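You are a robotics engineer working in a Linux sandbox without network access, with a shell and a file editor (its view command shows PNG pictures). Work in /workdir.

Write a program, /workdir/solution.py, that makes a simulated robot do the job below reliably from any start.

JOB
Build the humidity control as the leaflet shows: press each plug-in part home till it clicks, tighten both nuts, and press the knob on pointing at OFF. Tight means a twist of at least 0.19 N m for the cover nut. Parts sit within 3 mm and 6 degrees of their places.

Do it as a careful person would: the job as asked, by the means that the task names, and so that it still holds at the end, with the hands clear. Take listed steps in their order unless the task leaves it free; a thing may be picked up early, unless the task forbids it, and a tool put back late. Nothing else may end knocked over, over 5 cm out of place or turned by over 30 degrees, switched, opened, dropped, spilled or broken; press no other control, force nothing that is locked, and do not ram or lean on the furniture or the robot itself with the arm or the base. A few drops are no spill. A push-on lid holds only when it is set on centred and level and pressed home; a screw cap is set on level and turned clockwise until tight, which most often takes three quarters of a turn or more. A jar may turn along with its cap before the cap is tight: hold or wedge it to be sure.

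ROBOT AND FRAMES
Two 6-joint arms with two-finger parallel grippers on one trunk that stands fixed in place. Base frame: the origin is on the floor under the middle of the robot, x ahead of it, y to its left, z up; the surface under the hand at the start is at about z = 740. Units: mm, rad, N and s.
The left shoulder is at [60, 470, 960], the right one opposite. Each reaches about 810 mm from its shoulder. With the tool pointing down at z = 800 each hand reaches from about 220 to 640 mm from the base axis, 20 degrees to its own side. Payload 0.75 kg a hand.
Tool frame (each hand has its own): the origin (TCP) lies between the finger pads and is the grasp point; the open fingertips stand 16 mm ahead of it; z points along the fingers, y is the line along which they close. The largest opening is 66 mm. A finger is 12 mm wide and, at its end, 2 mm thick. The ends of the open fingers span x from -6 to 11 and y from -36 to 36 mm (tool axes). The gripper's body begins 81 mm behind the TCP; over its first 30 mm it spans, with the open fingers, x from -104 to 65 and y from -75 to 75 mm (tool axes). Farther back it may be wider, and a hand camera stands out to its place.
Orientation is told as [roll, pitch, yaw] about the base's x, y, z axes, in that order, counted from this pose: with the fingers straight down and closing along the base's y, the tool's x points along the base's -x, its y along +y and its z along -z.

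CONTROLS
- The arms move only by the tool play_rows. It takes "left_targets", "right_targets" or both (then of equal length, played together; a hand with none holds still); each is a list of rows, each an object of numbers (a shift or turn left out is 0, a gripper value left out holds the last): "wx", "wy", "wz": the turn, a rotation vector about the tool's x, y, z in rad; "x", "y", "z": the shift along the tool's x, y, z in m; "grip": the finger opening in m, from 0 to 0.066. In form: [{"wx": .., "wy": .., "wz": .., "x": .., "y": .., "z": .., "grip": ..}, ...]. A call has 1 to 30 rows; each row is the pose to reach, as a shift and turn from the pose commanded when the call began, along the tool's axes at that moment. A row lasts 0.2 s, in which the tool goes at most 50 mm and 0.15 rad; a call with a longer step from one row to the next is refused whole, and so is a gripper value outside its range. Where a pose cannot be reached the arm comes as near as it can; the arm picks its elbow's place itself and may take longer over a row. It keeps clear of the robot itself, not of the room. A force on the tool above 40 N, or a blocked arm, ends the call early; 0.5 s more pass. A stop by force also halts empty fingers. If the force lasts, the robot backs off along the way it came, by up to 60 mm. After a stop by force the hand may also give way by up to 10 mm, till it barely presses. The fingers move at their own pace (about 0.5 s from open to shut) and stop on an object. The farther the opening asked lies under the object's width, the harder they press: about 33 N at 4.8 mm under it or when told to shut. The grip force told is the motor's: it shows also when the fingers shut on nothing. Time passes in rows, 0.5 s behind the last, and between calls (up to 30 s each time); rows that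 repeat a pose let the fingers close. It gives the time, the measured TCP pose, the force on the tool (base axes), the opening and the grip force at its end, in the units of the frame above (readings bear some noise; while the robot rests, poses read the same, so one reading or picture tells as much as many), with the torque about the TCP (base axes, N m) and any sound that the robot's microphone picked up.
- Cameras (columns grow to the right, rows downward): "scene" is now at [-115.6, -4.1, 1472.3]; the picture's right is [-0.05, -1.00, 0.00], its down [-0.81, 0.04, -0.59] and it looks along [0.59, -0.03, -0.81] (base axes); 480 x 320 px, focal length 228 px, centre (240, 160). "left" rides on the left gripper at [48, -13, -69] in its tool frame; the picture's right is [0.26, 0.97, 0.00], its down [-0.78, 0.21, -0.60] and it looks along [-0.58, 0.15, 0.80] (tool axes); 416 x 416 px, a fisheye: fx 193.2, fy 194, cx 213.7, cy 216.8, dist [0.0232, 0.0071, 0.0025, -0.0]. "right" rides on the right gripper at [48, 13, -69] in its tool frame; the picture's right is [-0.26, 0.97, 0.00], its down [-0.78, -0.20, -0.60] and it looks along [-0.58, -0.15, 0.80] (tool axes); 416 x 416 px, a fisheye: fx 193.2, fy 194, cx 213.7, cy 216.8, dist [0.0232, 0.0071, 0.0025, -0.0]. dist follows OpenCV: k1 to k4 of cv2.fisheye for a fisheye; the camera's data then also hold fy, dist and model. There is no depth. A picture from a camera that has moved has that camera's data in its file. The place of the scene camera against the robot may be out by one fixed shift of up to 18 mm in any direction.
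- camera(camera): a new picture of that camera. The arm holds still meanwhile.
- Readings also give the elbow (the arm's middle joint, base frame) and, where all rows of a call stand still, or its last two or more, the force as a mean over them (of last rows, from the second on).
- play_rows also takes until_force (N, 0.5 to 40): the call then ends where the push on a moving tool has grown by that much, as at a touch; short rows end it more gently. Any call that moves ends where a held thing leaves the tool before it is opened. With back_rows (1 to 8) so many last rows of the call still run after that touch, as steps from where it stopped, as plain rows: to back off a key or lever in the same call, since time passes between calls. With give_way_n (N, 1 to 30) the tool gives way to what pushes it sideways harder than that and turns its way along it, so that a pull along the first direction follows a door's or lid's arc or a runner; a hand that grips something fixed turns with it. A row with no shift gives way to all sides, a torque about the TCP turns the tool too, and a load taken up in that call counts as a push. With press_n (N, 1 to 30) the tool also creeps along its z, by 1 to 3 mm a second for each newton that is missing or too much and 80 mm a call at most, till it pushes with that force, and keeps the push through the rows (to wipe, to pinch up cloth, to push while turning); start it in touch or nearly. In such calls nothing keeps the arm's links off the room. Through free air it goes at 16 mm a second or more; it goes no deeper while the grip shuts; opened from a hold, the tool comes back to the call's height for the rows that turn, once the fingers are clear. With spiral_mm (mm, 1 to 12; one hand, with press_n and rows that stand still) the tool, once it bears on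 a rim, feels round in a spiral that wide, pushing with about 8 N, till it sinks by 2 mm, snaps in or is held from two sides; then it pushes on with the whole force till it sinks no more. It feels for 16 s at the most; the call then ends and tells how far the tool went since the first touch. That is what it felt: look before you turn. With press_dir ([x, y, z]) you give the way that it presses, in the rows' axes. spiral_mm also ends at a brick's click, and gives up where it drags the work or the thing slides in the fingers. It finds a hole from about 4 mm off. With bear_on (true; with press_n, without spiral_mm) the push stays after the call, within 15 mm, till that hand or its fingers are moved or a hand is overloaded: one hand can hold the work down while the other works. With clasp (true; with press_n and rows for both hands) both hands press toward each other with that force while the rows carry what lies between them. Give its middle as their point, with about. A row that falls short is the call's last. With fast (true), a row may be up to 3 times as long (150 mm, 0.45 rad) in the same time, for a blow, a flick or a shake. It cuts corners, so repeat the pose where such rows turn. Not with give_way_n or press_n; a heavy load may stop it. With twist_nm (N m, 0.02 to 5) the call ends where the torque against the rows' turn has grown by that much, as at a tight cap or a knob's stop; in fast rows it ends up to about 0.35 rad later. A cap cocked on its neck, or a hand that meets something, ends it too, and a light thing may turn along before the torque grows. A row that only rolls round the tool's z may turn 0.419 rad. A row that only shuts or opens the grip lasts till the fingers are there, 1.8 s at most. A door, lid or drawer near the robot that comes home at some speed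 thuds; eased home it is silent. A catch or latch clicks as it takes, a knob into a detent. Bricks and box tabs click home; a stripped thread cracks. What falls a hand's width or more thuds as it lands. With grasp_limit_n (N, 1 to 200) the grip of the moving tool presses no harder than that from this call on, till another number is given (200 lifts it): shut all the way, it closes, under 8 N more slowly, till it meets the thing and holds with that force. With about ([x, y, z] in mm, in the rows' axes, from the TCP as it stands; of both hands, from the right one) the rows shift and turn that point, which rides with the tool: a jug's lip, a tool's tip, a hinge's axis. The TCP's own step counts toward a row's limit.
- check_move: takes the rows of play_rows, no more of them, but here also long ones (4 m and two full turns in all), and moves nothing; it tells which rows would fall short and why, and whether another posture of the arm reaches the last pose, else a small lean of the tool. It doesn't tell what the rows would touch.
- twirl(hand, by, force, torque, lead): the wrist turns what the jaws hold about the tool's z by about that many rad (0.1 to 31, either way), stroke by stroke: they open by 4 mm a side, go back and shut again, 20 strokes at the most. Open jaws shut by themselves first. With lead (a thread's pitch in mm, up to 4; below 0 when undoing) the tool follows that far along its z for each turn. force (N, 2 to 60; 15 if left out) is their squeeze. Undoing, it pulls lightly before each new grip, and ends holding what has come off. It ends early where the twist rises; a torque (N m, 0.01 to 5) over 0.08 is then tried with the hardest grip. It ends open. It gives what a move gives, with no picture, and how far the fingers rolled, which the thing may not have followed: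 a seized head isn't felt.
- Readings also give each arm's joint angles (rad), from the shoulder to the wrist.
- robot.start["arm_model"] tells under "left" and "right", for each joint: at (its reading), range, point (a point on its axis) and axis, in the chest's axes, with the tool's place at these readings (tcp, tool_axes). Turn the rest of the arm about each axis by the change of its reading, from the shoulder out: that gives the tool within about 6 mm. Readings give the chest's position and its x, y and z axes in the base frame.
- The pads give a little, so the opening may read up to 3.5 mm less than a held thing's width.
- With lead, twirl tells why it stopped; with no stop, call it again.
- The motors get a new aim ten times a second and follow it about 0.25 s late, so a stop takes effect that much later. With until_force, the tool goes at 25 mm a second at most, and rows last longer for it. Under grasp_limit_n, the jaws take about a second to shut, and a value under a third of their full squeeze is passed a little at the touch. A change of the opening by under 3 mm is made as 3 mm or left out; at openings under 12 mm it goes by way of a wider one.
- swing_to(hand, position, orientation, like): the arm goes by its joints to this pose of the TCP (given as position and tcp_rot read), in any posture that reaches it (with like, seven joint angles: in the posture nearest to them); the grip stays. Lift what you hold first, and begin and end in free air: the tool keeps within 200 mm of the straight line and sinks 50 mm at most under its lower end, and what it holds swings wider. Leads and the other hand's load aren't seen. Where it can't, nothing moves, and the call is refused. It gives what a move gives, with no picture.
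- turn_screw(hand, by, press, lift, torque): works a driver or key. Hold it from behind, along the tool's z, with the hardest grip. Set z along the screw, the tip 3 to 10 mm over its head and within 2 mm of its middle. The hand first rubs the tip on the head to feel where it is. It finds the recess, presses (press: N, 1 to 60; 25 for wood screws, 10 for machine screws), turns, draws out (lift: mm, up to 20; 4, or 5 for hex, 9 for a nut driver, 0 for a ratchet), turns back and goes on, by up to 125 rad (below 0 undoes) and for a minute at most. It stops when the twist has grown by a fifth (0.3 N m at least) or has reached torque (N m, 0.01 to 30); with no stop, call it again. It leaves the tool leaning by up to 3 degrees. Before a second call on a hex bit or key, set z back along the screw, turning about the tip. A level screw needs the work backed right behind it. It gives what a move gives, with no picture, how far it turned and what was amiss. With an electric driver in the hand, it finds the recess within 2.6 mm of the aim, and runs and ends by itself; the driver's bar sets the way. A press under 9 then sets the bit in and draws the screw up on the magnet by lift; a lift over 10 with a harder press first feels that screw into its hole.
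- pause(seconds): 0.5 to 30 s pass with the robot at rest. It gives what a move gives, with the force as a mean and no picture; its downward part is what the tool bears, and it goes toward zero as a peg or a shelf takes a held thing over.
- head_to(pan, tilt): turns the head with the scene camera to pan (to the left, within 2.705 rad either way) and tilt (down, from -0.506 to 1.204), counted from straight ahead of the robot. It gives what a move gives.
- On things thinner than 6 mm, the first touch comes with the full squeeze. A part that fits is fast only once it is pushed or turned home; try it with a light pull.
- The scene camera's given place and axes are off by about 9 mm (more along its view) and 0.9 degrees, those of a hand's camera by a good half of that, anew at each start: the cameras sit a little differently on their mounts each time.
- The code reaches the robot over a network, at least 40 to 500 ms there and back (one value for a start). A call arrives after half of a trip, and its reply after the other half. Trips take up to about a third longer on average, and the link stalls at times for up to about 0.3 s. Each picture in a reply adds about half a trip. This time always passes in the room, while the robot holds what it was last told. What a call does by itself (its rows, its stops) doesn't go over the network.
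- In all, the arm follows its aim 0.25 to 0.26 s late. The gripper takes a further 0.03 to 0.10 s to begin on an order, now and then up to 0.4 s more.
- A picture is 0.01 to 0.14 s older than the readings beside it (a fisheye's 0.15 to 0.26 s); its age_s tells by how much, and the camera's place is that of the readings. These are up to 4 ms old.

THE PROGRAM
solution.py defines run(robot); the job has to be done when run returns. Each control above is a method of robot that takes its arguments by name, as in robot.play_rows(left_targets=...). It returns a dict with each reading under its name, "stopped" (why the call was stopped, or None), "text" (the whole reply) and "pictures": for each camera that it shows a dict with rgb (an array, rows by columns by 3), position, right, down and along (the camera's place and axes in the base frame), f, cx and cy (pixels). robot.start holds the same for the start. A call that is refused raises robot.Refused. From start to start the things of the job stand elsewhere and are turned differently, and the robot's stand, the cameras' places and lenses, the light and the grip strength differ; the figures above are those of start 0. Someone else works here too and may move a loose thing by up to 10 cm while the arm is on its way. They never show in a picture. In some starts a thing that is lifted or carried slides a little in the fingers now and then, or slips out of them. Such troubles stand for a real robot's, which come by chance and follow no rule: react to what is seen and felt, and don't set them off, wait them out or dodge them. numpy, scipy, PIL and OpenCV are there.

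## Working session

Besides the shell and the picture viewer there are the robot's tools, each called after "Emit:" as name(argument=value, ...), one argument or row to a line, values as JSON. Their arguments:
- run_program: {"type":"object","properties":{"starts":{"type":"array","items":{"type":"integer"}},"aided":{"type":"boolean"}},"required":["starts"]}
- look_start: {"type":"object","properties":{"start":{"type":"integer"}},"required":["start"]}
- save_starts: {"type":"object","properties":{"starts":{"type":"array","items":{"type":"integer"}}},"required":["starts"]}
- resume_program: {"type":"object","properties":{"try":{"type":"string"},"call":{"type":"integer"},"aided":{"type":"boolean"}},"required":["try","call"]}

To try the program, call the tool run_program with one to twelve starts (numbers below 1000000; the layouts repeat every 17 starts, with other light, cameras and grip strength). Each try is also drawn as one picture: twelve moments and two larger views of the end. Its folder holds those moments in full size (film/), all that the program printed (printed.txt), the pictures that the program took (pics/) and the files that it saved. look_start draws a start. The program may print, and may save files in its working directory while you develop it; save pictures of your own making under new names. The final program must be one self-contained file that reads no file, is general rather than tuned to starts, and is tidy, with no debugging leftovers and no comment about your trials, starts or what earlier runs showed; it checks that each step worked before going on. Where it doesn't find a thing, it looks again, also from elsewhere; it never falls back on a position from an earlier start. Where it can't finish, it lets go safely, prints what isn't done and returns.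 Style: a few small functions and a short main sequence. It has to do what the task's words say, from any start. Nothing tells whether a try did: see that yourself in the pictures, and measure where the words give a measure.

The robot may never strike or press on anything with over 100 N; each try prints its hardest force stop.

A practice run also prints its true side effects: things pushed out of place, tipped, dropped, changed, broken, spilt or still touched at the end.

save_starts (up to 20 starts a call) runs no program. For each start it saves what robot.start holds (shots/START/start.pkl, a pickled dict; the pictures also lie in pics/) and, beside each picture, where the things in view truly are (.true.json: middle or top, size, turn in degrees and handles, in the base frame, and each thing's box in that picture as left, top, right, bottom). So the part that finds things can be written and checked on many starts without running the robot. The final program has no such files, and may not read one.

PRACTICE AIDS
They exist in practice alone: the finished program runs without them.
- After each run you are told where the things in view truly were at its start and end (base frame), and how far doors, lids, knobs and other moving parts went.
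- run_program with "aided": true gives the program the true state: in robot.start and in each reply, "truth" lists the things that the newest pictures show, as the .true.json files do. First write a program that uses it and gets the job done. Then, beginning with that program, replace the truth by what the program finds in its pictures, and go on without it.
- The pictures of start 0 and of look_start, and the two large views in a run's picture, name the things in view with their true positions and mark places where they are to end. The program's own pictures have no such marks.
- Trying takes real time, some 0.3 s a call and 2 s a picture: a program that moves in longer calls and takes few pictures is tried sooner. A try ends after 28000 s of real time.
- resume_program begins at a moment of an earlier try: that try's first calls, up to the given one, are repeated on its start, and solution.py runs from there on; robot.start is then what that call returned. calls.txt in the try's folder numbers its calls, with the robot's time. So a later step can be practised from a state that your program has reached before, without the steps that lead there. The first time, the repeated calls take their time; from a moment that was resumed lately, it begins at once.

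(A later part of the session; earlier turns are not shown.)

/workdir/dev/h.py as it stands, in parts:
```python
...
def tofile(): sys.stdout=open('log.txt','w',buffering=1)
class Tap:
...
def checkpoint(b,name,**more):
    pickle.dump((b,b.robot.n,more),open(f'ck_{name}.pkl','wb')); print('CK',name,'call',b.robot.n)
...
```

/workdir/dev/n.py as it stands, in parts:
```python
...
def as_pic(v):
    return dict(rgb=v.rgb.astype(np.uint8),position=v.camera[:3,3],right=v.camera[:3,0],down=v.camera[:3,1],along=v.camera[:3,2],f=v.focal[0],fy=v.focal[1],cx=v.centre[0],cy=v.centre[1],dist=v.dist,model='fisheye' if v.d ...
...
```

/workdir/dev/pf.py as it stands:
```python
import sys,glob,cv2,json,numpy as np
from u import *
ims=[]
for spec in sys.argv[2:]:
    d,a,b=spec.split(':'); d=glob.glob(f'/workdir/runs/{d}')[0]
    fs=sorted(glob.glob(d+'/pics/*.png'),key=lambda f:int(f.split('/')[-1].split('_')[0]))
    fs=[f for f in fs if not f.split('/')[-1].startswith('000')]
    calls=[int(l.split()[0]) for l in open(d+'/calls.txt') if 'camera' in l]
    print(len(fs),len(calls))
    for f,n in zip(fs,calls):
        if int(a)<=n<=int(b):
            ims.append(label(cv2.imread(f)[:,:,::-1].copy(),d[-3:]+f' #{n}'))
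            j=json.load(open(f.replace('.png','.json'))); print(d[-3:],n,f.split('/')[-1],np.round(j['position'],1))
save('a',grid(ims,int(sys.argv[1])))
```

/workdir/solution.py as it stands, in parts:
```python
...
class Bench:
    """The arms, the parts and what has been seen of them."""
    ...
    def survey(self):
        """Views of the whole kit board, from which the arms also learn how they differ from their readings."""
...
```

Emit:
run_program(
  starts=[510,512,513,514,517,519,520,521,522,523,526,539],
)

```text
start 510: the program ran to its end; ended at 2925 s after 1805 calls; force stops 0; side effects: none; picture: runs/054_start510/film.png
truly, at the start (base frame, mm): circuit board middle [540.0, 295.0, 796.0], turned -90.0 degrees; control cover middle [599.0, -290.0, 781.0], turned 6.0 degrees; plug-in relay middle [330.0, 274.0, 763.0], turned 74.0 degrees; plug-in relay middle [403.0, 250.0, 763.0], turned 20.0 degrees; purple fuse middle [375.0, 185.0, 764.0], turned -90.0 degrees; red fuse middle [416.0, 403.0, 756.0], turned 2.0 degrees; humidity sensor middle [392.0, -7.0, 759.0], turned -146.0 degrees; green terminal plug middle [320.0, -180.0, 758.0], turned -120.0 degrees; orange terminal plug middle [340.0, -30.0, 758.0], turned 19.0 degrees; blue terminal plug middle [409.0, -249.0, 758.0], turned -117.0 degrees; grey terminal plug middle [404.0, -98.0, 758.0], turned 60.0 degrees; cover nut middle [424.0, -318.0, 758.0], turned 8.0 degrees; cover nut middle [276.0, -300.0, 746.0], turned 165.0 degrees; control knob middle [358.0, 70.0, 762.0], turned -96.0 degrees; control kit board middle [470.0, 40.0, 750.0], turned -90.0 degrees; control case middle [515.0, 40.0, 787.0], turned -90.0 degrees
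truly, at the end (base frame, mm): control cover middle [517.0, 38.0, 791.0], turned -90.0 degrees; cover nut middle [516.0, -48.0, 817.0], turned -126.0 degrees; cover nut middle [517.0, 124.0, 817.0], turned -159.0 degrees; control knob middle [517.0, 39.0, 834.0], turned -90.0 degrees
knob: the knob is nowhere to be seen
knob: the knob is nowhere to be seen
circuit board: done
red fuse: the red fuse did not go in
red fuse: the red fuse did not go in
red fuse: the red fuse did not go in
red fuse: the red fuse slid in the fingers
red fuse: done
purple fuse: done
sensor: the left arm was stopped: stopped in row 1 (left hand): the held thing left the tool; the commanded pose is now the measured one
sensor: the sensor did not go in
sensor: the sensor did not go in
sensor: done
first relay: done
second relay: done
green plug: the green plug slid in the fingers
green plug: done
orange plug: done
blue plug: done
grey plug: done
cover: done
left nut: the left nut slid in the fingers
left nut: done
right nut: done
knob: done
The humidity control is built.

start 512: the program ran to its end; ended at 2209 s after 1455 calls; force stops 0; side effects: none; picture: runs/054_start512/film.png
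truly, at the start (base frame, mm): circuit board middle [590.0, 195.0, 796.0], turned -90.0 degrees; control cover middle [557.0, -296.0, 783.0], turned -90.0 degrees; plug-in relay middle [486.0, 129.0, 763.0], turned 50.0 degrees; plug-in relay middle [501.0, 251.0, 763.0], turned -92.0 degrees; purple fuse middle [429.0, 51.0, 756.0], turned -180.0 degrees; red fuse middle [373.0, 207.0, 756.0], turned -33.0 degrees; humidity sensor middle [449.0, -3.0, 759.0], turned -45.0 degrees; green terminal plug middle [389.0, -237.0, 758.0], turned -90.0 degrees; orange terminal plug middle [369.0, -93.0, 758.0], turned -172.0 degrees; blue terminal plug middle [412.0, -354.0, 758.0], turned -23.0 degrees; grey terminal plug middle [377.0, -129.0, 758.0], turned -5.0 degrees; cover nut middle [455.0, -406.0, 758.0], turned -113.0 degrees; cover nut middle [405.0, -385.0, 758.0], turned -90.0 degrees; control knob middle [425.0, -60.0, 762.0], turned -20.0 degrees; control kit board middle [520.0, -60.0, 750.0], turned -90.0 degrees; control case middle [565.0, -60.0, 787.0], turned -90.0 degrees
truly, at the end (base frame, mm): circuit board middle [565.0, -60.0, 800.0], turned -90.0 degrees; control cover middle [565.0, -60.0, 791.0], turned -90.0 degrees; cover nut middle [565.0, 26.0, 817.0], turned 109.0 degrees; control knob middle [565.0, -60.0, 834.0], turned -90.0 degrees
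circuit board: done
red fuse: the red fuse did not go in
red fuse: done
purple fuse: done
sensor: done
first relay: done
second relay: done
green plug: done
orange plug: done
blue plug: done
grey plug: done
cover: done
left nut: the left nut slid in the fingers
left nut: the left nut did not go in
left nut: the left nut did not go in
left nut: done
right nut: done
knob: done
The humidity control is built.

start 513: the program ran to its end; ended at 2276 s after 1525 calls; force stops 0; side effects: none; picture: runs/054_start513/film.png
truly, at the start (base frame, mm): circuit board middle [590.0, 245.0, 796.0], turned -90.0 degrees; control cover middle [590.0, -265.0, 783.0], turned -90.0 degrees; plug-in relay middle [452.0, 342.0, 763.0], turned -38.0 degrees; plug-in relay middle [604.0, 119.0, 763.0], turned 63.0 degrees; purple fuse middle [425.0, 135.0, 764.0], turned -90.0 degrees; red fuse middle [371.0, -40.0, 756.0], turned 89.0 degrees; humidity sensor middle [533.0, 120.0, 759.0], turned 131.0 degrees; green terminal plug middle [361.0, -199.0, 758.0], turned -76.0 degrees; orange terminal plug middle [367.0, -92.0, 758.0], turned 134.0 degrees; blue terminal plug middle [363.0, -360.0, 758.0], turned 89.0 degrees; grey terminal plug middle [425.0, -150.0, 765.0], turned -90.0 degrees; cover nut middle [482.0, -342.0, 758.0], turned -69.0 degrees; cover nut middle [436.0, -401.0, 749.0], turned 34.0 degrees; control knob middle [451.0, 23.0, 762.0], turned 171.0 degrees; control kit board middle [520.0, -10.0, 750.0], turned -90.0 degrees; control case middle [565.0, -10.0, 787.0], turned -90.0 degrees
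truly, at the end (base frame, mm): control cover middle [565.0, -9.0, 791.0], turned -90.0 degrees; cover nut middle [565.0, 77.0, 817.0], turned -110.0 degrees; cover nut middle [565.0, -95.0, 817.0], turned 103.0 degrees; control knob middle [566.0, -9.0, 834.0], turned -91.0 degrees
circuit board: done
red fuse: done
purple fuse: done
sensor: the sensor is not where it was
sensor: done
first relay: done
second relay: the right arm cannot reach there
second relay: the second relay slid in the fingers
second relay: done
green plug: done
orange plug: done
blue plug: the blue plug did not go in
blue plug: done
grey plug: done
cover: done
left nut: done
right nut: done
knob: done
The humidity control is built.

start 514: the program ran to its end; ended at 1947 s after 1004 calls; force stops 0; side effects: none; picture: runs/054_start514/film.png
truly, at the start (base frame, mm): circuit board middle [540.0, 195.0, 796.0], turned -90.0 degrees; control cover middle [540.0, -315.0, 783.0], turned -90.0 degrees; plug-in relay middle [377.0, 304.0, 763.0], turned 33.0 degrees; plug-in relay middle [645.0, 213.0, 757.0], turned -7.0 degrees; purple fuse middle [436.0, 68.0, 756.0], turned 12.0 degrees; red fuse middle [444.0, 170.0, 756.0], turned -133.0 degrees; humidity sensor middle [404.0, 31.0, 759.0], turned -79.0 degrees; green terminal plug middle [340.0, -203.0, 758.0], turned 173.0 degrees; orange terminal plug middle [327.0, -92.0, 758.0], turned -95.0 degrees; blue terminal plug middle [314.0, -319.0, 758.0], turned 18.0 degrees; grey terminal plug middle [333.0, -155.0, 758.0], turned 123.0 degrees; cover nut middle [430.0, -418.0, 758.0], turned 25.0 degrees; cover nut middle [313.0, -416.0, 758.0], turned -122.0 degrees; control knob middle [375.0, -60.0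, 762.0], turned -20.0 degrees; control kit board middle [470.0, -60.0, 750.0], turned -90.0 degrees; control case middle [515.0, -60.0, 787.0], turned -90.0 degrees
truly, at the end (base frame, mm): circuit board middle [515.0, -60.0, 800.0], turned -90.0 degrees; control cover middle [515.0, -59.0, 791.0], turned -90.0 degrees; cover nut middle [515.0, 27.0, 817.0], turned 100.0 degrees; control knob middle [515.0, -60.0, 834.0], turned -90.0 degrees
circuit board: done
red fuse: done
purple fuse: done
sensor: done
first relay: done
second relay: done
green plug: done
orange plug: done
blue plug: done
grey plug: done
cover: done
left nut: the left nut is not where it was
left nut: done
right nut: the right arm was stopped: stopped in row 4 (right hand): the held thing left the tool; the commanded pose is now the measured one
right nut: done
knob: done
The humidity control is built.

start 517: the program ran to its end; ended at 1937 s after 1214 calls; force stops 0; side effects: none; picture: runs/054_start517/film.png
truly, at the start (base frame, mm): circuit board middle [590.0, 295.0, 796.0], turned -90.0 degrees; control cover middle [620.0, -240.0, 783.0], turned 86.0 degrees; plug-in relay middle [371.0, 448.0, 757.0], turned 80.0 degrees; plug-in relay middle [496.0, 368.0, 763.0], turned -71.0 degrees; purple fuse middle [416.0, 157.0, 756.0], turned 99.0 degrees; red fuse middle [522.0, 440.0, 744.0], turned 157.0 degrees; humidity sensor middle [455.0, 85.0, 759.0], turned 158.0 degrees; green terminal plug middle [372.0, -176.0, 758.0], turned -66.0 degrees; orange terminal plug middle [352.0, -26.0, 754.0], turned 54.0 degrees; blue terminal plug middle [393.0, -231.0, 758.0], turned 107.0 degrees; grey terminal plug middle [374.0, -94.0, 758.0],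 turned -102.0 degrees; cover nut middle [470.0, -250.0, 758.0], turned 91.0 degrees; cover nut middle [355.0, -358.0, 747.0], turned -90.0 degrees; control knob middle [446.0, 20.0, 762.0], turned -85.0 degrees; control kit board middle [520.0, 40.0, 750.0], turned -90.0 degrees; control case middle [565.0, 40.0, 787.0], turned -90.0 degrees
truly, at the end (base frame, mm): control cover middle [566.0, 41.0, 791.0], turned -90.0 degrees; cover nut middle [566.0, -45.0, 817.0], turned -28.0 degrees; cover nut middle [566.0, 127.0, 817.0], turned -24.0 degrees; control knob middle [565.0, 41.0, 834.0], turned -90.0 degrees
circuit board: done
red fuse: done
purple fuse: done
sensor: done
first relay: done
second relay: the right arm was stopped: stopped in row 13 (right hand): the held thing left the tool; the commanded pose is now the measured one
second relay: done
green plug: done
orange plug: done
blue plug: done
grey plug: done
cover: done
left nut: done
right nut: done
knob: done
The humidity control is built.

start 519: the program ran to its end; ended at 1811 s after 1119 calls; force stops 0; side effects: none; picture: runs/054_start519/film.png
truly, at the start (base frame, mm): circuit board middle [540.0, 295.0, 796.0], turned -90.0 degrees; control cover middle [555.0, -228.0, 783.0], turned 2.0 degrees; plug-in relay middle [420.0, 406.0, 763.0], turned 19.0 degrees; plug-in relay middle [428.0, 245.0, 763.0], turned -111.0 degrees; purple fuse middle [426.0, 54.0, 756.0], turned 89.0 degrees; red fuse middle [344.0, 377.0, 756.0], turned 84.0 degrees; humidity sensor middle [356.0, 161.0, 759.0], turned 45.0 degrees; green terminal plug middle [316.0, -157.0, 758.0], turned 73.0 degrees; orange terminal plug middle [343.0, -46.0, 758.0], turned -15.0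 degrees; blue terminal plug middle [321.0, -258.0, 758.0], turned -12.0 degrees; grey terminal plug middle [400.0, -109.0, 758.0], turned 177.0 degrees; cover nut middle [311.0, -314.0, 758.0], turned -155.0 degrees; control knob middle [365.0, 17.0, 762.0], turned 101.0 degrees; control kit board middle [470.0, 40.0, 750.0], turned -90.0 degrees; control case middle [515.0, 40.0, 787.0], turned -90.0 degrees
truly, at the end (base frame, mm): control cover middle [515.0, 40.0, 791.0], turned -90.0 degrees; cover nut middle [515.0, 126.0, 817.0], turned 123.0 degrees; cover nut middle [514.0, -46.0, 817.0], turned -43.0 degrees; control knob middle [514.0, 41.0, 834.0], turned -92.0 degrees
circuit board: done
red fuse: done
purple fuse: the purple fuse slid in the fingers
purple fuse: the purple fuse slid in the fingers
purple fuse: done
sensor: done
first relay: done
second relay: done
green plug: done
orange plug: the orange plug slid in the fingers
orange plug: done
blue plug: done
grey plug: the grey plug slipped out
grey plug: done
cover: done
left nut: done
right nut: done
knob: done
The humidity control is built.

start 520: the program ran to its end; ended at 2325 s after 1348 calls; force stops 0; side effects: none; picture: runs/054_start520/film.png
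truly, at the start (base frame, mm): circuit board middle [540.0, 245.0, 796.0], turned -90.0 degrees; control cover middle [529.0, -389.0, 783.0], turned 91.0 degrees; plug-in relay middle [430.0, 358.0, 763.0], turned 36.0 degrees; plug-in relay middle [413.0, 227.0, 763.0], turned 86.0 degrees; purple fuse middle [416.0, 58.0, 756.0], turned -54.0 degrees; red fuse middle [295.0, 255.0, 744.0], turned -45.0 degrees; humidity sensor middle [422.0, 105.0, 759.0], turned 57.0 degrees; green terminal plug middle [325.0, -207.0, 758.0], turned 57.0 degrees; orange terminal plug middle [335.0, -64.0, 758.0], turned -67.0 degrees; blue terminal plug middle [375.0, -270.0, 765.0], turned -90.0 degrees; grey terminal plug middle [375.0, -150.0, 765.0], turned -90.0 degrees; cover nut middle [415.0, -335.0, 758.0], turned -90.0 degrees; cover nut middle [300.0, -399.0, 747.0], turned -43.0 degrees; control knob middle [387.0, -3.0, 762.0], turned 75.0 degrees; control kit board middle [470.0, -10.0, 750.0], turned -90.0 degrees; control case middle [515.0, -10.0, 787.0], turned -90.0 degrees
truly, at the end (base frame, mm): control cover middle [517.0, -9.0, 791.0], turned -90.0 degrees; cover nut middle [517.0, -95.0, 817.0], turned -23.0 degrees; cover nut middle [517.0, 77.0, 817.0], turned -110.0 degrees; control knob middle [517.0, -10.0, 834.0], turned -90.0 degrees
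circuit board: done
red fuse: done
purple fuse: done
sensor: the sensor did not go in
sensor: done
first relay: the first relay is not where it was
first relay: done
second relay: done
green plug: done
orange plug: done
blue plug: done
grey plug: the grey plug slid in the fingers
grey plug: the grey plug did not go in
grey plug: the grey plug slid in the fingers
grey plug: done
cover: done
left nut: done
right nut: done
knob: done
The humidity control is built.

start 521: the program ran to its end; ended at 2190 s after 1386 calls; force stops 0; side effects: none; picture: runs/054_start521/film.png
truly, at the start (base frame, mm): circuit board middle [590.0, 245.0, 796.0], turned -90.0 degrees; control cover middle [590.0, -265.0, 783.0], turned -90.0 degrees; plug-in relay middle [461.0, 198.0, 763.0], turned 10.0 degrees; plug-in relay middle [376.0, 146.0, 763.0], turned -90.0 degrees; purple fuse middle [475.0, 138.0, 756.0], turned 67.0 degrees; red fuse middle [494.0, 292.0, 756.0], turned 96.0 degrees; humidity sensor middle [448.0, 40.0, 759.0], turned -128.0 degrees; green terminal plug middle [361.0, -229.0, 758.0], turned 138.0 degrees; orange terminal plug middle [375.0, -100.0, 758.0], turned 46.0 degrees; blue terminal plug middle [338.0, -311.0, 753.0], turned -81.0 degrees; grey terminal plug middle [451.0, -124.0, 758.0], turned -95.0 degrees; cover nut middle [478.0, -346.0, 758.0], turned 116.0 degrees; cover nut middle [420.0, -353.0, 758.0], turned 165.0 degrees; control knob middle [446.0, -3.0, 762.0], turned -24.0 degrees; control kit board middle [520.0, -10.0, 750.0], turned -90.0 degrees; control case middle [565.0, -10.0, 787.0], turned -90.0 degrees
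truly, at the end (base frame, mm): control cover middle [565.0, -11.0, 791.0], turned -90.0 degrees; cover nut middle [565.0, -97.0, 817.0], turned -40.0 degrees; cover nut middle [565.0, 75.0, 817.0], turned 61.0 degrees; control knob middle [565.0, -11.0, 834.0], turned -90.0 degrees
circuit board: done
red fuse: done
purple fuse: the left arm was stopped: stopped in row 19 (left hand): the held thing left the tool; the commanded pose is now the measured one
purple fuse: done
sensor: done
first relay: done
second relay: done
green plug: done
orange plug: done
blue plug: done
grey plug: done
cover: the right arm was stopped: stopped in row 6 (right hand): the held thing left the tool; the commanded pose is now the measured one
cover: done
left nut: done
right nut: done
knob: done
The humidity control is built.

start 522: the program ran to its end; ended at 1805 s after 1025 calls; force stops 0; side effects: none; picture: runs/054_start522/film.png
truly, at the start (base frame, mm): circuit board middle [540.0, 295.0, 796.0], turned -90.0 degrees; control cover middle [540.0, -215.0, 783.0], turned -90.0 degrees; plug-in relay middle [293.0, 440.0, 754.0], turned 143.0 degrees; plug-in relay middle [327.0, 120.0, 763.0], turned 107.0 degrees; purple fuse middle [394.0, 173.0, 764.0], turned -8.0 degrees; red fuse middle [330.0, 22.0, 756.0], turned -44.0 degrees; humidity sensor middle [428.0, 175.0, 759.0], turned 92.0 degrees; green terminal plug middle [375.0, -160.0, 765.0], turned -90.0 degrees; orange terminal plug middle [344.0, -35.0, 758.0], turned -118.0 degrees; blue terminal plug middle [339.0, -231.0, 758.0], turned 64.0 degrees; grey terminal plug middle [343.0, -104.0, 758.0], turned 119.0 degrees; cover nut middle [406.0, -316.0, 758.0], turned -97.0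 degrees; cover nut middle [312.0, -310.0, 758.0], turned -96.0 degrees; control knob middle [375.0, 40.0, 762.0], turned -20.0 degrees; control kit board middle [470.0, 40.0, 750.0], turned -90.0 degrees; control case middle [515.0, 40.0, 787.0], turned -90.0 degrees
truly, at the end (base frame, mm): control cover middle [515.0, 39.0, 791.0], turned -90.0 degrees; cover nut middle [515.0, 125.0, 817.0], turned 167.0 degrees; cover nut middle [515.0, -47.0, 817.0], turned 32.0 degrees; control knob middle [515.0, 38.0, 834.0], turned -89.0 degrees
circuit board: done
red fuse: done
purple fuse: done
sensor: done
first relay: done
second relay: the second relay is not where it was
second relay: done
green plug: done
orange plug: done
blue plug: done
grey plug: done
cover: the right arm was stopped: stopped in row 4 (right hand): the held thing left the tool; the commanded pose is now the measured one
cover: done
left nut: done
right nut: done
knob: done
The humidity control is built.

start 523: the program ran to its end; ended at 1771 s after 1062 calls; force stops 0; side effects: none; picture: runs/054_start523/film.png
truly, at the start (base frame, mm): circuit board middle [540.0, 295.0, 796.0], turned -90.0 degrees; control cover middle [547.0, -241.0, 783.0], turned 93.0 degrees; plug-in relay middle [296.0, 361.0, 756.0], turned -180.0 degrees; plug-in relay middle [325.0, 274.0, 763.0], turned 114.0 degrees; purple fuse middle [405.0, 180.0, 756.0], turned -110.0 degrees; red fuse middle [340.0, 121.0, 756.0], turned 169.0 degrees; humidity sensor middle [382.0, 61.0, 759.0], turned -163.0 degrees; green terminal plug middle [300.0, -150.0, 754.0], turned -65.0 degrees; orange terminal plug middle [324.0, -16.0, 758.0], turned -48.0 degrees; blue terminal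 plug middle [348.0, -242.0, 758.0], turned 19.0 degrees; grey terminal plug middle [312.0, -82.0, 758.0], turned 128.0 degrees; cover nut middle [413.0, -313.0, 758.0], turned 94.0 degrees; cover nut middle [327.0, -310.0, 758.0], turned 58.0 degrees; control knob middle [388.0, 12.0, 762.0], turned -21.0 degrees; control kit board middle [470.0, 40.0, 750.0], turned -90.0 degrees; control case middle [515.0, 40.0, 787.0], turned -90.0 degrees
truly, at the end (base frame, mm): control cover middle [515.0, 39.0, 791.0], turned -90.0 degrees; cover nut middle [515.0, 125.0, 817.0], turned 14.0 degrees; cover nut middle [515.0, -47.0, 817.0], turned 124.0 degrees; control knob middle [515.0, 39.0, 834.0], turned -90.0 degrees
circuit board: done
red fuse: done
purple fuse: done
sensor: done
first relay: done
second relay: the second relay is not where it was
second relay: done
green plug: done
orange plug: the left arm fell short
orange plug: done
blue plug: done
grey plug: done
cover: done
left nut: done
right nut: done
knob: done
The humidity control is built.

start 526: the program ran to its end; ended at 1787 s after 931 calls; force stops 0; side effects: none; picture: runs/054_start526/film.png
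truly, at the start (base frame, mm): circuit board middle [540.0, 195.0, 796.0], turned -90.0 degrees; control cover middle [566.0, -323.0, 783.0], turned 86.0 degrees; plug-in relay middle [332.0, 187.0, 763.0], turned 33.0 degrees; plug-in relay middle [381.0, 296.0, 763.0], turned 3.0 degrees; purple fuse middle [428.0, -60.0, 756.0], turned -59.0 degrees; red fuse middle [437.0, 272.0, 756.0], turned 157.0 degrees; humidity sensor middle [403.0, 64.0, 759.0], turned -81.0 degrees; green terminal plug middle [318.0, -285.0, 758.0], turned -13.0 degrees; orange terminal plug middle [326.0, -128.0, 758.0], turned 66.0 degrees; blue terminal plug middle [400.0, -309.0, 758.0], turned -97.0 degrees; grey terminal plug middle [335.0, -241.0, 758.0], turned -91.0 degrees; cover nut middle [438.0, -453.0, 747.0], turned 100.0 degrees; cover nut middle [297.0, -385.0, 749.0], turned 0.0 degrees; control knob middle [375.0, -60.0, 762.0], turned -20.0 degrees; control kit board middle [470.0, -60.0, 750.0], turned -90.0 degrees; control case middle [515.0, -60.0, 787.0], turned -90.0 degrees
truly, at the end (base frame, mm): circuit board middle [515.0, -60.0, 800.0], turned -90.0 degrees; control cover middle [515.0, -60.0, 791.0], turned -90.0 degrees; cover nut middle [515.0, -146.0, 817.0], turned -145.0 degrees; cover nut middle [515.0, 26.0, 817.0], turned 172.0 degrees; control knob middle [515.0, -60.0, 834.0], turned -93.0 degrees
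circuit board: done
red fuse: done
purple fuse: done
sensor: done
first relay: done
second relay: the second relay is not where it was
second relay: done
green plug: done
orange plug: done
blue plug: done
grey plug: the right arm fell short
grey plug: done
cover: done
left nut: done
right nut: done
knob: done
The humidity control is built.

start 539: the program ran to its end; ended at 1601 s after 1012 calls; force stops 0; side effects: none; picture: runs/054_start539/film.png
truly, at the start (base frame, mm): circuit board middle [540.0, 295.0, 796.0], turned -90.0 degrees; control cover middle [540.0, -215.0, 783.0], turned -90.0 degrees; plug-in relay middle [293.0, 440.0, 754.0], turned 143.0 degrees; plug-in relay middle [327.0, 120.0, 763.0], turned 107.0 degrees; purple fuse middle [394.0, 173.0, 764.0], turned -8.0 degrees; red fuse middle [330.0, 22.0, 756.0], turned -44.0 degrees; humidity sensor middle [428.0, 175.0, 759.0], turned 92.0 degrees; green terminal plug middle [375.0, -160.0, 765.0], turned -90.0 degrees; orange terminal plug middle [344.0, -35.0, 758.0], turned -118.0 degrees; blue terminal plug middle [339.0, -231.0, 758.0], turned 64.0 degrees; grey terminal plug middle [343.0, -104.0, 758.0], turned 119.0 degrees; cover nut middle [406.0, -316.0, 758.0], turned -97.0 degrees; cover nut middle [312.0, -310.0, 758.0], turned -96.0 degrees; control knob middle [375.0, 40.0, 762.0], turned -20.0 degrees; control kit board middle [470.0, 40.0, 750.0], turned -90.0 degrees; control case middle [515.0, 40.0, 787.0], turned -90.0 degrees
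truly, at the end (base frame, mm): control cover middle [515.0, 40.0, 791.0], turned -90.0 degrees; cover nut middle [515.0, 126.0, 817.0], turned -163.0 degrees; cover nut middle [515.0, -46.0, 817.0], turned 79.0 degrees; control knob middle [516.0, 40.0, 834.0], turned -91.0 degrees
circuit board: done
red fuse: done
purple fuse: done
sensor: done
first relay: done
second relay: done
green plug: the green plug slid in the fingers
green plug: done
orange plug: done
blue plug: done
grey plug: done
cover: done
left nut: done
right nut: done
knob: done
The humidity control is built.
```

```bash
cd /workdir && cp solution.py bak/solution_054.py && cat dev/fin.py && cd dev && python fin.py 054
```

```text
import sys,glob,cv2,json,numpy as np
from u import *
ims=[]
for d in sorted(glob.glob(f'/workdir/runs/{sys.argv[1]}_start*')):
    fs=sorted(glob.glob(d+'/pics/*.png'),key=lambda f:int(f.split('/')[-1].split('_')[0]))
    im=cv2.imread(fs[-2])[:,:,::-1]
    ims.append(label(cv2.resize(im[60:260,88:338],(400,320),interpolation=cv2.INTER_CUBIC),d.split('start')[1]))
save('a',grid(ims,4))
```

View /workdir/v/a.png

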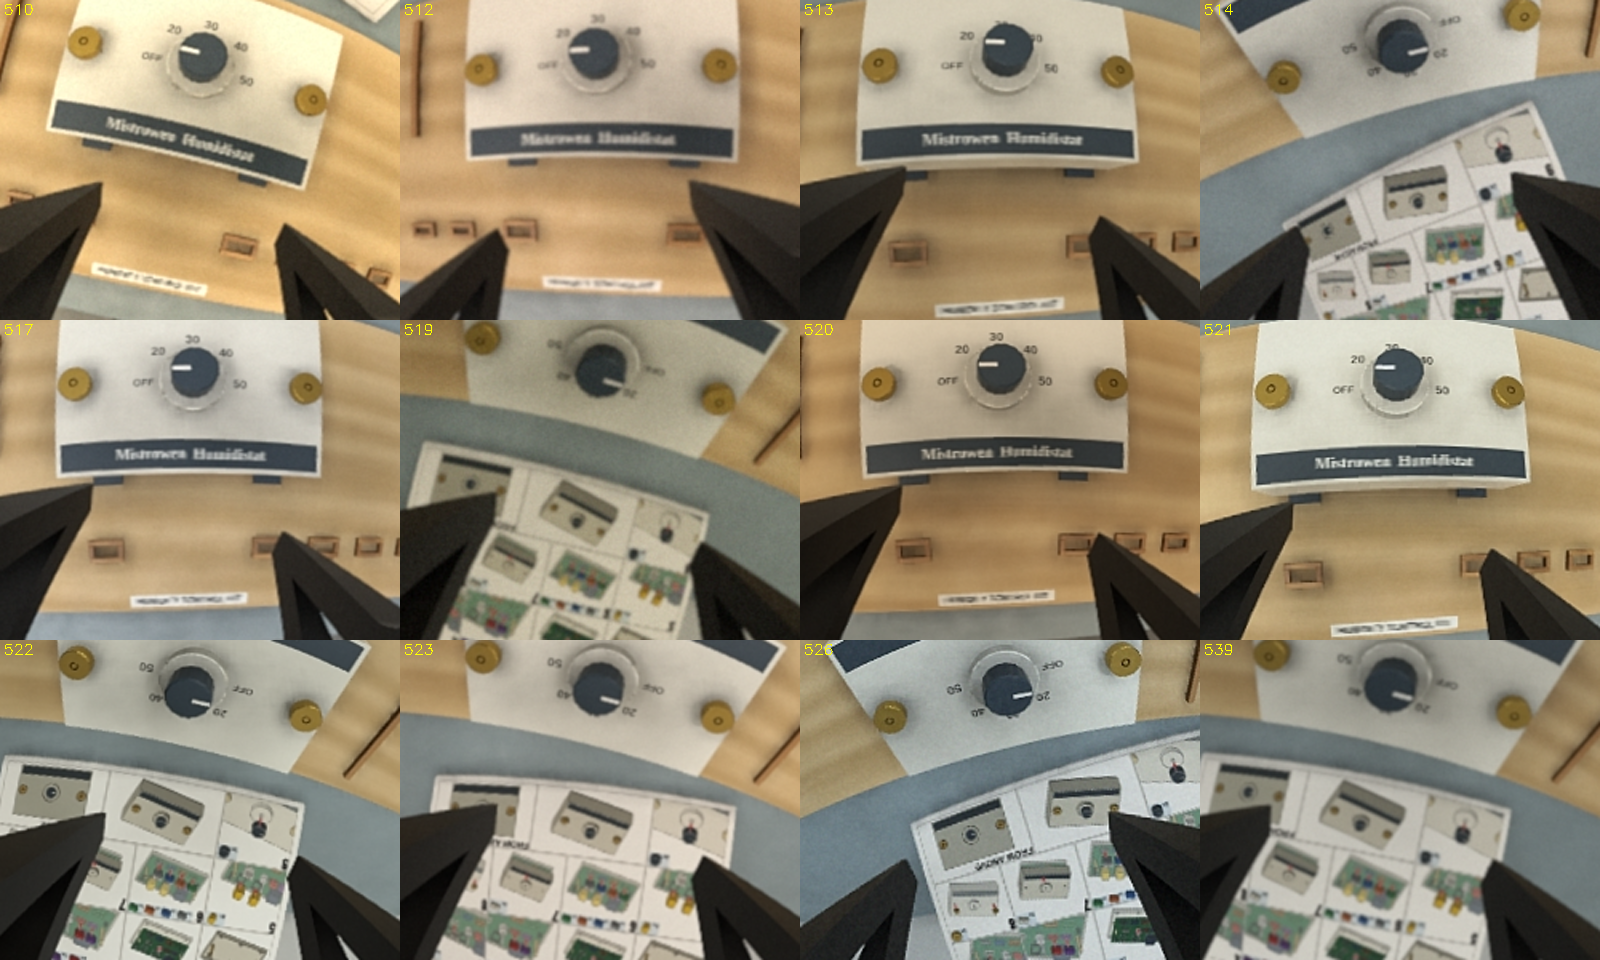

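```bash
cd /workdir/dev && ls ../runs/054_start510 ../runs/054_start510/film; python pf.py 5 054_start510:1:48 | head -20
```

```text
../runs/054_start510:
calls.txt
film
film.png
pics
printed.txt
solution.py

../runs/054_start510/film:
00_0s.png
01_58s.png
02_146s.png
03_274s.png
04_487s.png
05_744s.png
06_1018s.png
07_1326s.png
08_1635s.png
09_2017s.png
10_2487s.png
11_2925s.png
226 226
510 6 007_left.png [307.1 154.3 976.9]
510 9 011_left.png [437.  239.5 976.8]
510 12 015_left.png [357.6 470.1 979.8]
510 15 019_left.png [248.9 337.5 961.6]
510 18 023_left.png [490.3 455.  983.7]
510 21 026_left.png [489.1 244.8 982.7]
510 24 030_left.png [363.8 124.5 978.3]
510 28 035_right.png [312.5 -81.1 979.8]
510 31 038_right.png [ 405.8 -163.   993.9]
510 34 042_right.png [ 369.9 -397.1  982. ]
510 37 046_right.png [ 255.4 -262.3  959.7]
510 40 050_right.png [ 498.3 -391.5  983.3]
510 43 053_right.png [ 518.9 -193.9  984. ]
510 46 057_right.png [375.4 -54.8 980.1]
```

View /workdir/v/a.png

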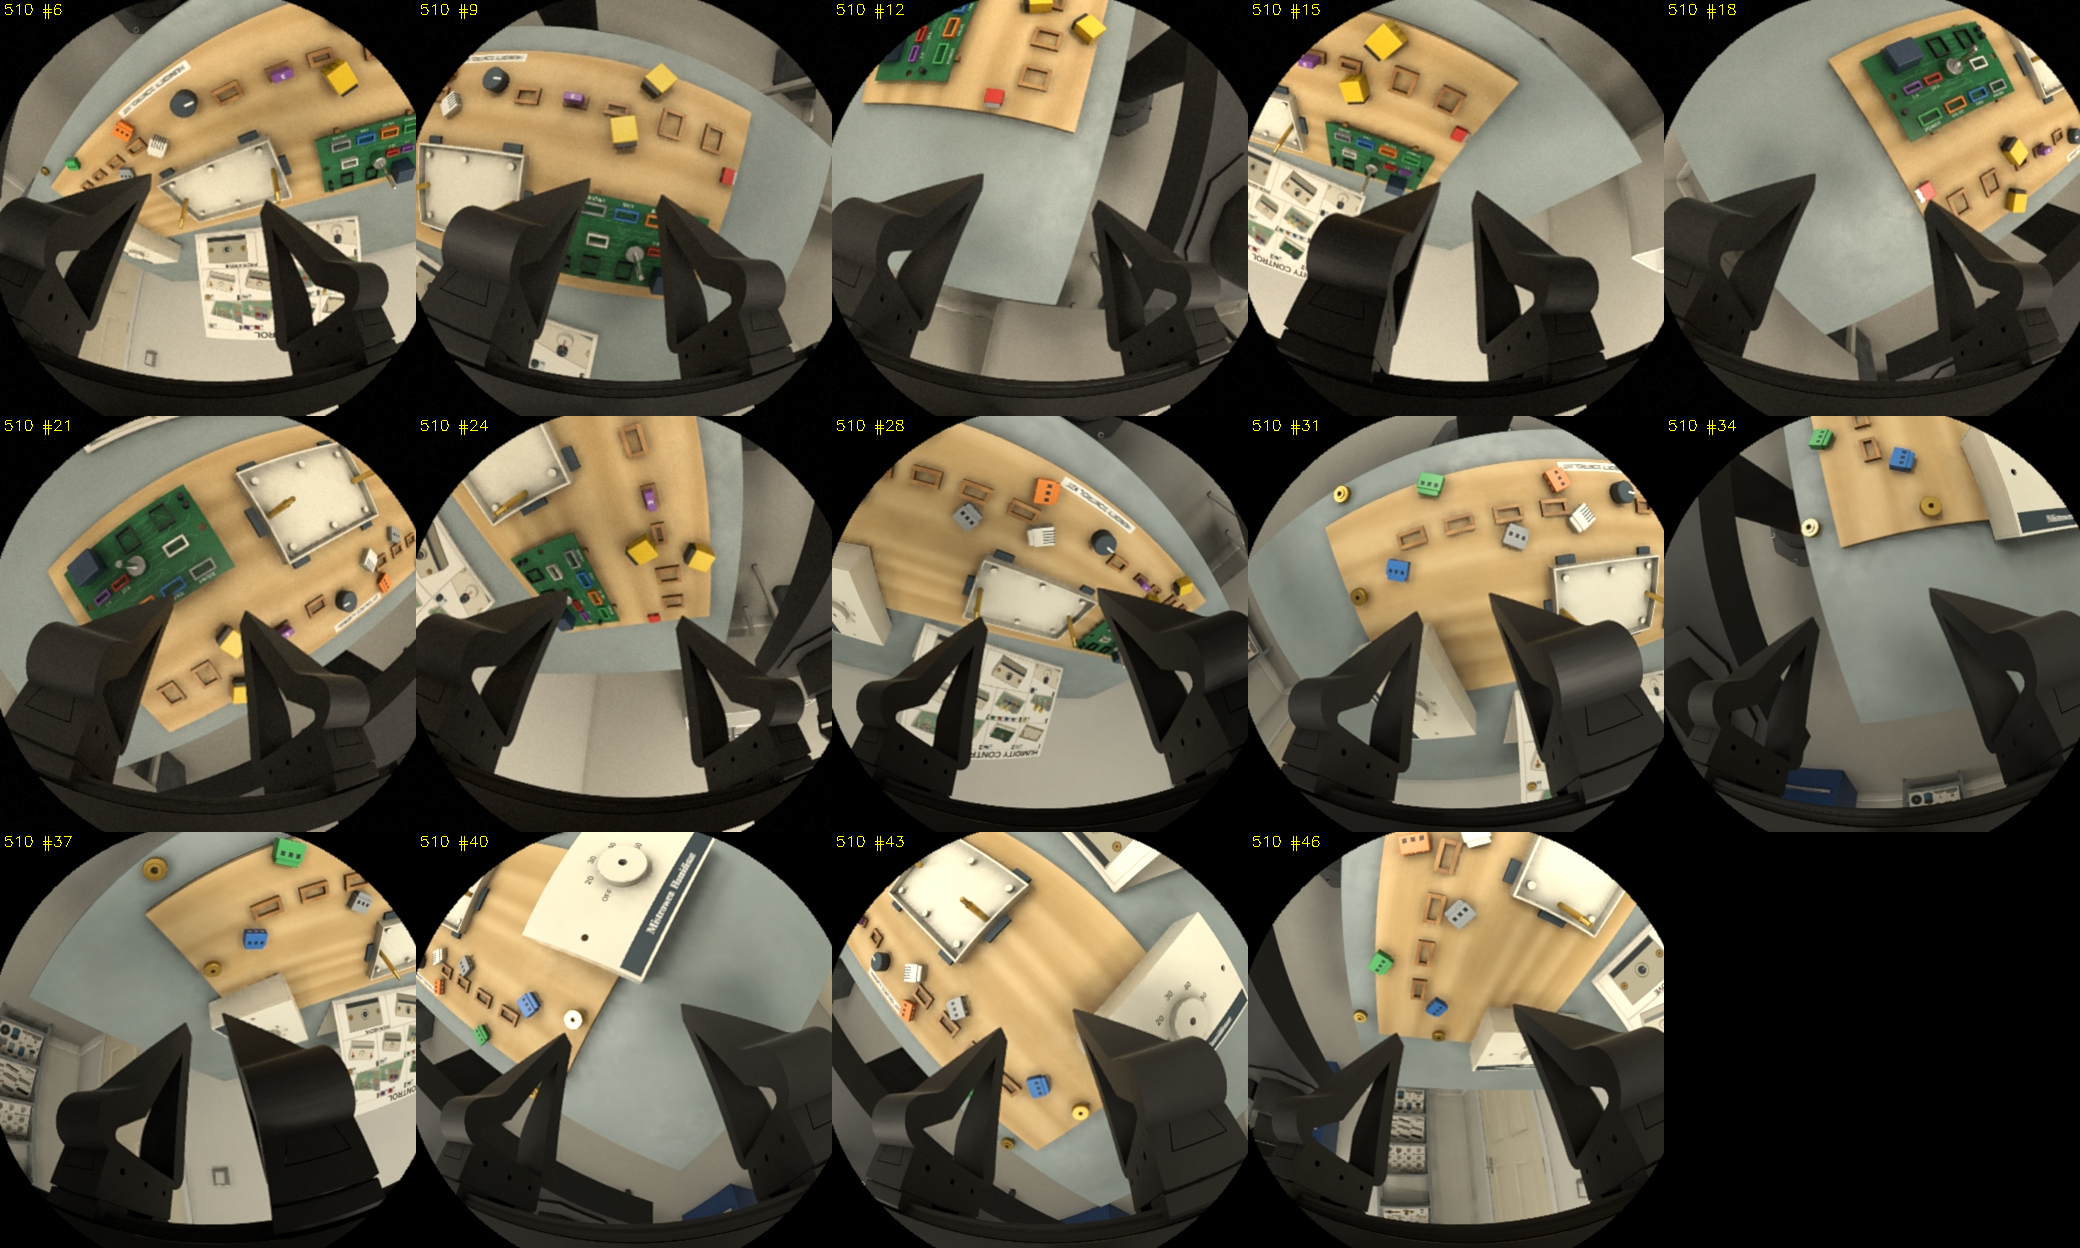

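```bash
cd /workdir && cat src/h_search.py
```

```text
# ---------------------------------------------------------------- finding a part in pictures

STRONG_COLOURS = (RED, PURPLE, GREEN, ORANGE, BLUE, YELLOW, BRASS)
POINTER_CONTRAST = 1.2


class Novelty:
    """Where a view shows a colour that the known things do not explain."""

    def __init__(self, view, things):
        self.view, self.maps = view, {}
        rows, columns = view.rgb.shape[:2]
        pixels = np.mgrid[0.5:columns:2, 0.5:rows:2].T.reshape(-1, 2)
        depth, colour, _, owner = view.cast(things, pixels)
        depth = np.where(view.shows(pixels) & (owner < len(things)), np.minimum(depth, 2000), 0)
        places = view.camera[:3, 3] + view.rays(pixels) * depth[:, None]
        known = (depth > 0) & (owner >= 0) & (np.abs(places[:, 0]) < LEAFLET_FROM)
        self.depth = self._enlarged(depth)
        wood = self._enlarged(known & np.all(colour == WOOD, 1)) > 0
        self.gain = np.median(view.smooth[wood], 0) / WOOD
        codes, index = np.unique(np.int32(view.smooth / 3) @ (1, 100, 10000), return_inverse=True)
        self.palette, self.index = 3 * (codes[:, None] // (1, 100, 10000) % 100) + 1.5, index.reshape(rows, columns)
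        self.expected = np.full((rows, columns), 9, np.float32)
        areas = [(tone, known & np.all(colour == tone, 1)) for tone in np.unique(colour[known], axis=0)]
        for tone, area in areas + [(tone, ~known) for tone in (WHITE, GREY, SLATE, TABLE_GREY)]:
            area = cv2.dilate(self._enlarged(area), np.ones((3, 3))) > 0
            self.expected[area] = np.minimum(self.expected[area], self.mismatch(tone, 1)[self.index[area]])
        rival = np.min([self.mismatch(tone) for tone in STRONG_COLOURS + (WHITE, GREY)], 0) + 3.5
        self.expected = np.minimum(self.expected, rival[self.index])

    def mismatch(self, colour, sheen=3):
        """How far each tone of the view is from a colour in any light, shade or sheen, in just visible steps."""
        shade = 0.3 * 1.075 ** np.arange(33 if tuple(colour) in (BRASS, STEEL) else 22)[:, None]
        warm = np.array([1.1, 1, 0.86]) ** np.clip((0.85 - shade) * 3, 0, 1.5)
        tones = [colour * shade, colour * shade * warm] + [colour * shade[9:20] + 15 * k for k in range(1, sheen + 1)]
        tones = np.minimum(np.vstack(tones) * self.gain, 255)
        tones, seen = (np.float32(np.log(a + 40)) for a in (tones, self.palette))
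        tones, seen = (a - 0.7 * a.mean(1, keepdims=True) for a in (tones, seen))
        squares = (np.sum(tones ** 2, 1)[:, None] - 2 * tones @ seen.T).min(0) + np.sum(seen ** 2, 1)
        return np.sqrt(np.maximum(squares, 0)) / 0.025

    def _enlarged(self, values):
        return np.float32(values).reshape(len(self.view.rgb) // 2, -1).repeat(2, 0).repeat(2, 1)

    def claim(self, part):
        """Leave out what a part that has been found covers."""
        outline = cv2.convexHull(np.int32(self.view.project(apply(part.pose, part.shape.corners))))
        cv2.fillConvexPoly(self.depth, outline, 0)

    def evidence(self, colour, pixels, distances):
        """For (1) and against (-1) there being something of that colour at these pixels; 0 where it is hidden."""
        if colour not in self.maps:
            lead = self.expected - self.mismatch(colour)[self.index]
            self.maps[colour] = np.int8(np.clip(lead * 50, -100, 100))
        column, row = np.moveaxis(np.clip(np.int32(pixels + 0.5), 0, np.array(self.depth.shape[::-1]) - 1), -1, 0)
        seen = self.depth[row, column] > distances - 5
        return self.maps[colour][row, column] * seen / 100, seen

    def at(self, colour, points):
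        distances = np.linalg.norm(points - self.view.camera[:3, 3], axis=-1)
        return self.evidence(colour, self.view.project(points), distances)

    def covered(self, part, poses):
        """The evidence summed over the part's outline (mm2) in each of some neighbouring poses."""
        middle = apply(poses, part.middle).mean(0)
        sight = middle - self.view.camera[:3, 3]
        pixel = self.view.project(middle)
        lens = np.c_[(self.view.project(middle + np.eye(3)) - pixel), unit(sight)]
        origins = np.float32((poses[:, :3, 3] - middle) @ lens)
        axes = np.float32(poses[:, :3, :3].transpose(0, 2, 1) @ lens)
        total = 0
        for colour, points, areas in part.facets:
            placed = points @ axes + origins[:, None]
            if not part.small:
                placed[..., :2] = self.view.project(apply(poses, points)) - pixel
            evidence, _ = self.evidence(colour, placed[..., :2] + pixel, placed[..., 2] + np.linalg.norm(sight))
            total = total + np.sum(evidence * np.maximum(-axes[:, :, 2] @ areas.T, 0), 1)
        return total


def likely_places(part, novelties, ground, count):
    """Where the most of the part's colour shows from all sides."""
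    x, y = np.mgrid[-236:216:4, -500:501:4]
    points = np.stack([x, y, 0 * x], -1).astype(float)
    points[..., 2] = ground.heights[ground.cells(points)] + 0.6 * part.size.min()
    found = np.array([[n.at(tuple(colour), points) for colour in part.shape.colours[:2]] for n in novelties])
    evidence, seen = np.maximum(found[:, 0], np.minimum(found[:, -1], 0)).sum(0)
    heat = cv2.GaussianBlur(evidence / (seen + 0.7), (0, 0), np.median(part.size) / 20)
    for _ in range(count):
        best = points.reshape(-1, 3)[heat.argmax()]
        if heat.max() > 0.05:
            yield best
        heat[np.linalg.norm(points[..., :2] - best[:2], axis=-1) < part.size.max() * 0.7] = -1


def lying(part, axes, places, ground):
    """Poses with these axes and middles, lowered to the ground, and how far (mm) each would still topple."""
    points = part.skin[::1 + len(part.skin) // 200] if part.small else part.underside
    heights = ground.trimmed if part.small else ground.widened
    arms = np.float32(points - part.middle) @ np.float32(axes.transpose(0, 2, 1))
    gaps = arms[..., 2] - heights[ground.cells(arms + places[:, None])]
    middles = np.c_[places[:, :2], -gaps.min(1)]
    gaps -= gaps.min(1, keepdims=True)
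    sides = np.float32(about(Z, np.arange(8) * np.pi / 4)[:, 0])
    loose = np.max([np.where(arms @ side > -1, gaps, 99).min(1) for side in sides], 0)
    return pose(middles - axes @ part.middle, axes), loose


def likely_poses(part, novelties, ground, place, flat):
    """The best few distinct poses near a place by their outline, bred from many that lie flat, or that lean."""
    random, size = np.random.default_rng(0), np.median(part.size)
    axes = np.tile((about(Z, np.radians(np.arange(0, 360, 10)))[:, None] @ part.rests).reshape(-1, 3, 3), (10, 1, 1))
    if not flat and part.small:
        axes = Rotation.random(2000, random_state=0).as_matrix()
    elif not flat:
        axes = turn(random.normal(0, 0.3, (3 * len(axes), 3)) * (1, 1, 0)) @ np.tile(axes, (3, 1, 1))
    places = place + random.normal(0, size / 6, (len(axes), 3))
    for scale in (1, 0.8, 0.6, 0.4, 0):
        poses, loose = lying(part, axes, places, ground)
        scores = outline_scores(part, novelties, poses) - 0.03 * loose
        best = distinct(part, poses[np.argsort(-scores)], 12 if scale else 4)
        brood = np.repeat(best, 50, 0)
        changes = random.normal(0, scale, (len(brood), 6)) * (np.arange(len(brood)) % 50 > 0)[:, None]
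        axes = turn(0.2 * changes[:, 3:] * (Z if flat else 1)) @ brood[:, :3, :3]
        places = apply(brood, part.middle) + changes[:, :3] * size / 12
    return list(best)


def outline_scores(part, novelties, poses):
    area = np.sum([np.linalg.norm(areas, axis=1).sum() for _, _, areas in part.facets]) / 4
    return np.mean([novelty.covered(part, poses) for novelty in novelties], 0) / area


def distinct(part, poses, count):
    """The first few of the poses that are turned well apart."""
    chosen = []
    while len(poses) and len(chosen) < count:
        chosen.append(poses[0])
        traces = np.einsum("nij,kij->nk", poses[:, :3, :3], (poses[0] @ part.twins)[:, :3, :3]).max(1)
        poses = poses[(poses[:, :3, 2] @ poses[0, :3, 2] if part.round else (traces - 1) / 2) < np.cos(0.45)]
    return np.array(chosen)


def pointer_light(at, views):
    """The knob's pose turned to the brightest bar on its top, how much that stands out, and the views that face it."""
    top = apply(at, KNOB_HEIGHT * Z)
    facing = [view for view in views if at[:3, 2] @ unit(view.camera[:3, 3] - top) > 0.45 and view.sees(top)]
    if not facing:
        return at, None, facing
    poses = at @ pose(axes=about(Z, np.radians(np.arange(0, 360, 2))))
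    bars = apply(poses, [(x, y, KNOB_HEIGHT + 0.6) for x in (-0.5, 0, 0.5) for y in range(5, 13)])
    light = np.mean([np.log(view.colours(view.project(bars)).sum(2) + 1).mean(1) for view in facing], 0)
    light -= np.maximum(np.roll(light, 14), np.roll(light, -14))
    return poses[light.argmax()], np.exp(light.max()), facing


def pointing(knob, at, views):
    """The knob's pose, turned over if the white pointer shows on its other face, and with its y along the pointer."""
    options = [pointer_light(option, views) for option in (at, knob.flipped(at))]
    at, contrast, facing = max(options, key=lambda option: option[1] or POINTER_CONTRAST)
    if not facing or contrast < POINTER_CONTRAST:
        return at
    across, along = np.mgrid[-3:3.1:0.25, 5:13.1:0.5]
    strip = np.stack([across, along, 0 * along + KNOB_HEIGHT + 0.6], -1)
    lights = np.array([view.colours(view.project(apply(at, strip))).sum(2) for view in facing])
    lights = np.maximum(lights - (lights.max(1, keepdims=True) + lights.min(1, keepdims=True)) / 2, 1e-3)
    slopes = [np.polyfit(along[0], np.average(across, 0, light), 1, w=light.max(0))[0] for light in lights]
    return at @ pose(axes=turn(-Z * np.arctan(np.average(slopes, weights=lights.sum((1, 2))))))


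def sharpened(part, at, views, others, ground):
    """An edge fit from a rough pose; what lies about flat on level ground is taken to lie flat."""
    middle = apply(at, part.middle)
    prior = spread(2, 6) if part.small else spread(6, 3)
    fit = Fit(views, [(part.shape, at)], others, prior, 6 if part.small else 14, middle, 1.5 if part.small else 4)
    if part.name == "knob":
        fit.pose = pointing(part, fit.pose, views)
    lean = np.cross(fit.pose[:3, :3] @ part.face(fit.pose[2, :3]), Z)
    [flat], [loose] = lying(part, turn([lean]) @ fit.pose[:3, :3], apply(fit.pose, part.middle)[None], ground)
    if loose < 0.5 and np.linalg.norm(lean) < 0.25:
        flat_prior = spread((1.5, 1.5, 0.3), (0.3, 0.3, 5))
        flat_fit = Fit(views, [(part.shape, flat)], others, flat_prior, 4, middle, 1.5 if part.small else 4)
        if flat_fit.score > fit.score - 0.05:
            fit, prior = flat_fit, flat_prior
    fit.information = fit.information + prior
    return fit


def detect(part, novelties, others, last=None):
    """Fits of the part to what is new in the views, and near its last pose if given, the likeliest first."""
    ground, fits, least = Relief(others), [], -0.15
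    guesses = [(place, flat) for place in likely_places(part, novelties, ground, 3) for flat in (True, False)]
    for place, flat in guesses + ([] if last is None else [(apply(last, part.middle), None)]):
        if not part.small and any(fit.merit > 1 for fit in fits):
            break
        near = sorted((n for n in novelties if n.at(part.colour, place + 6 * Z)[1]),
                      key=lambda n: np.linalg.norm(n.view.camera[:3, 3] - place))[:5]
        for at in [] if not near else [last] if flat is None else likely_poses(part, near, ground, place, flat):
            if outline_scores(part, near, at[None])[0] > least:
                fit = sharpened(part, at, [n.view for n in near], others, ground)
                outline = outline_scores(part, near, fit.pose[None])[0]
                fit.merit = fit.score + 0.5 * min(outline, 0.8) + 0.05 * bool(flat)
                fits, least = fits + [fit], max(least, outline - 0.3)
    return sorted(fits, key=lambda fit: -fit.merit)
```

```bash
cd /workdir && cat > dev/x29.py <<'E'
"survey only; saves the views"
from h import *
def run(robot):
    tofile(); b=N.Bench(Tap(robot)); views=b.survey()
    pickle.dump([dict(as_pic(v),riders=v.riders) for v in views],open('survey.pkl','wb')); checkpoint(b,'survey')
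E
printf "import sys; sys.path.insert(0,'/workdir/dev')\nfrom x29 import run\n" > solution.py; ls runs/*/survey.pkl | tr '\n' ' '; grep -l survey_of dev/*.py
```

```text
runs/008_start10/survey.pkl runs/008_start15/survey.pkl runs/008_start5/survey.pkl runs/008_start8/survey.pkl runs/017_start0/survey.pkl runs/017_start1/survey.pkl runs/017_start11/survey.pkl runs/017_start12/survey.pkl runs/017_start13/survey.pkl runs/017_start14/survey.pkl runs/017_start2/survey.pkl runs/017_start3/survey.pkl runs/017_start4/survey.pkl runs/017_start6/survey.pkl runs/017_start7/survey.pkl runs/017_start9/survey.pkl runs/018_start16/survey.pkl dev/h.py
dev/t36.py
dev/t37.py
dev/t39.py
dev/t40.py
dev/t41.py
dev/t48.py
dev/t52.py
dev/t71.py
```

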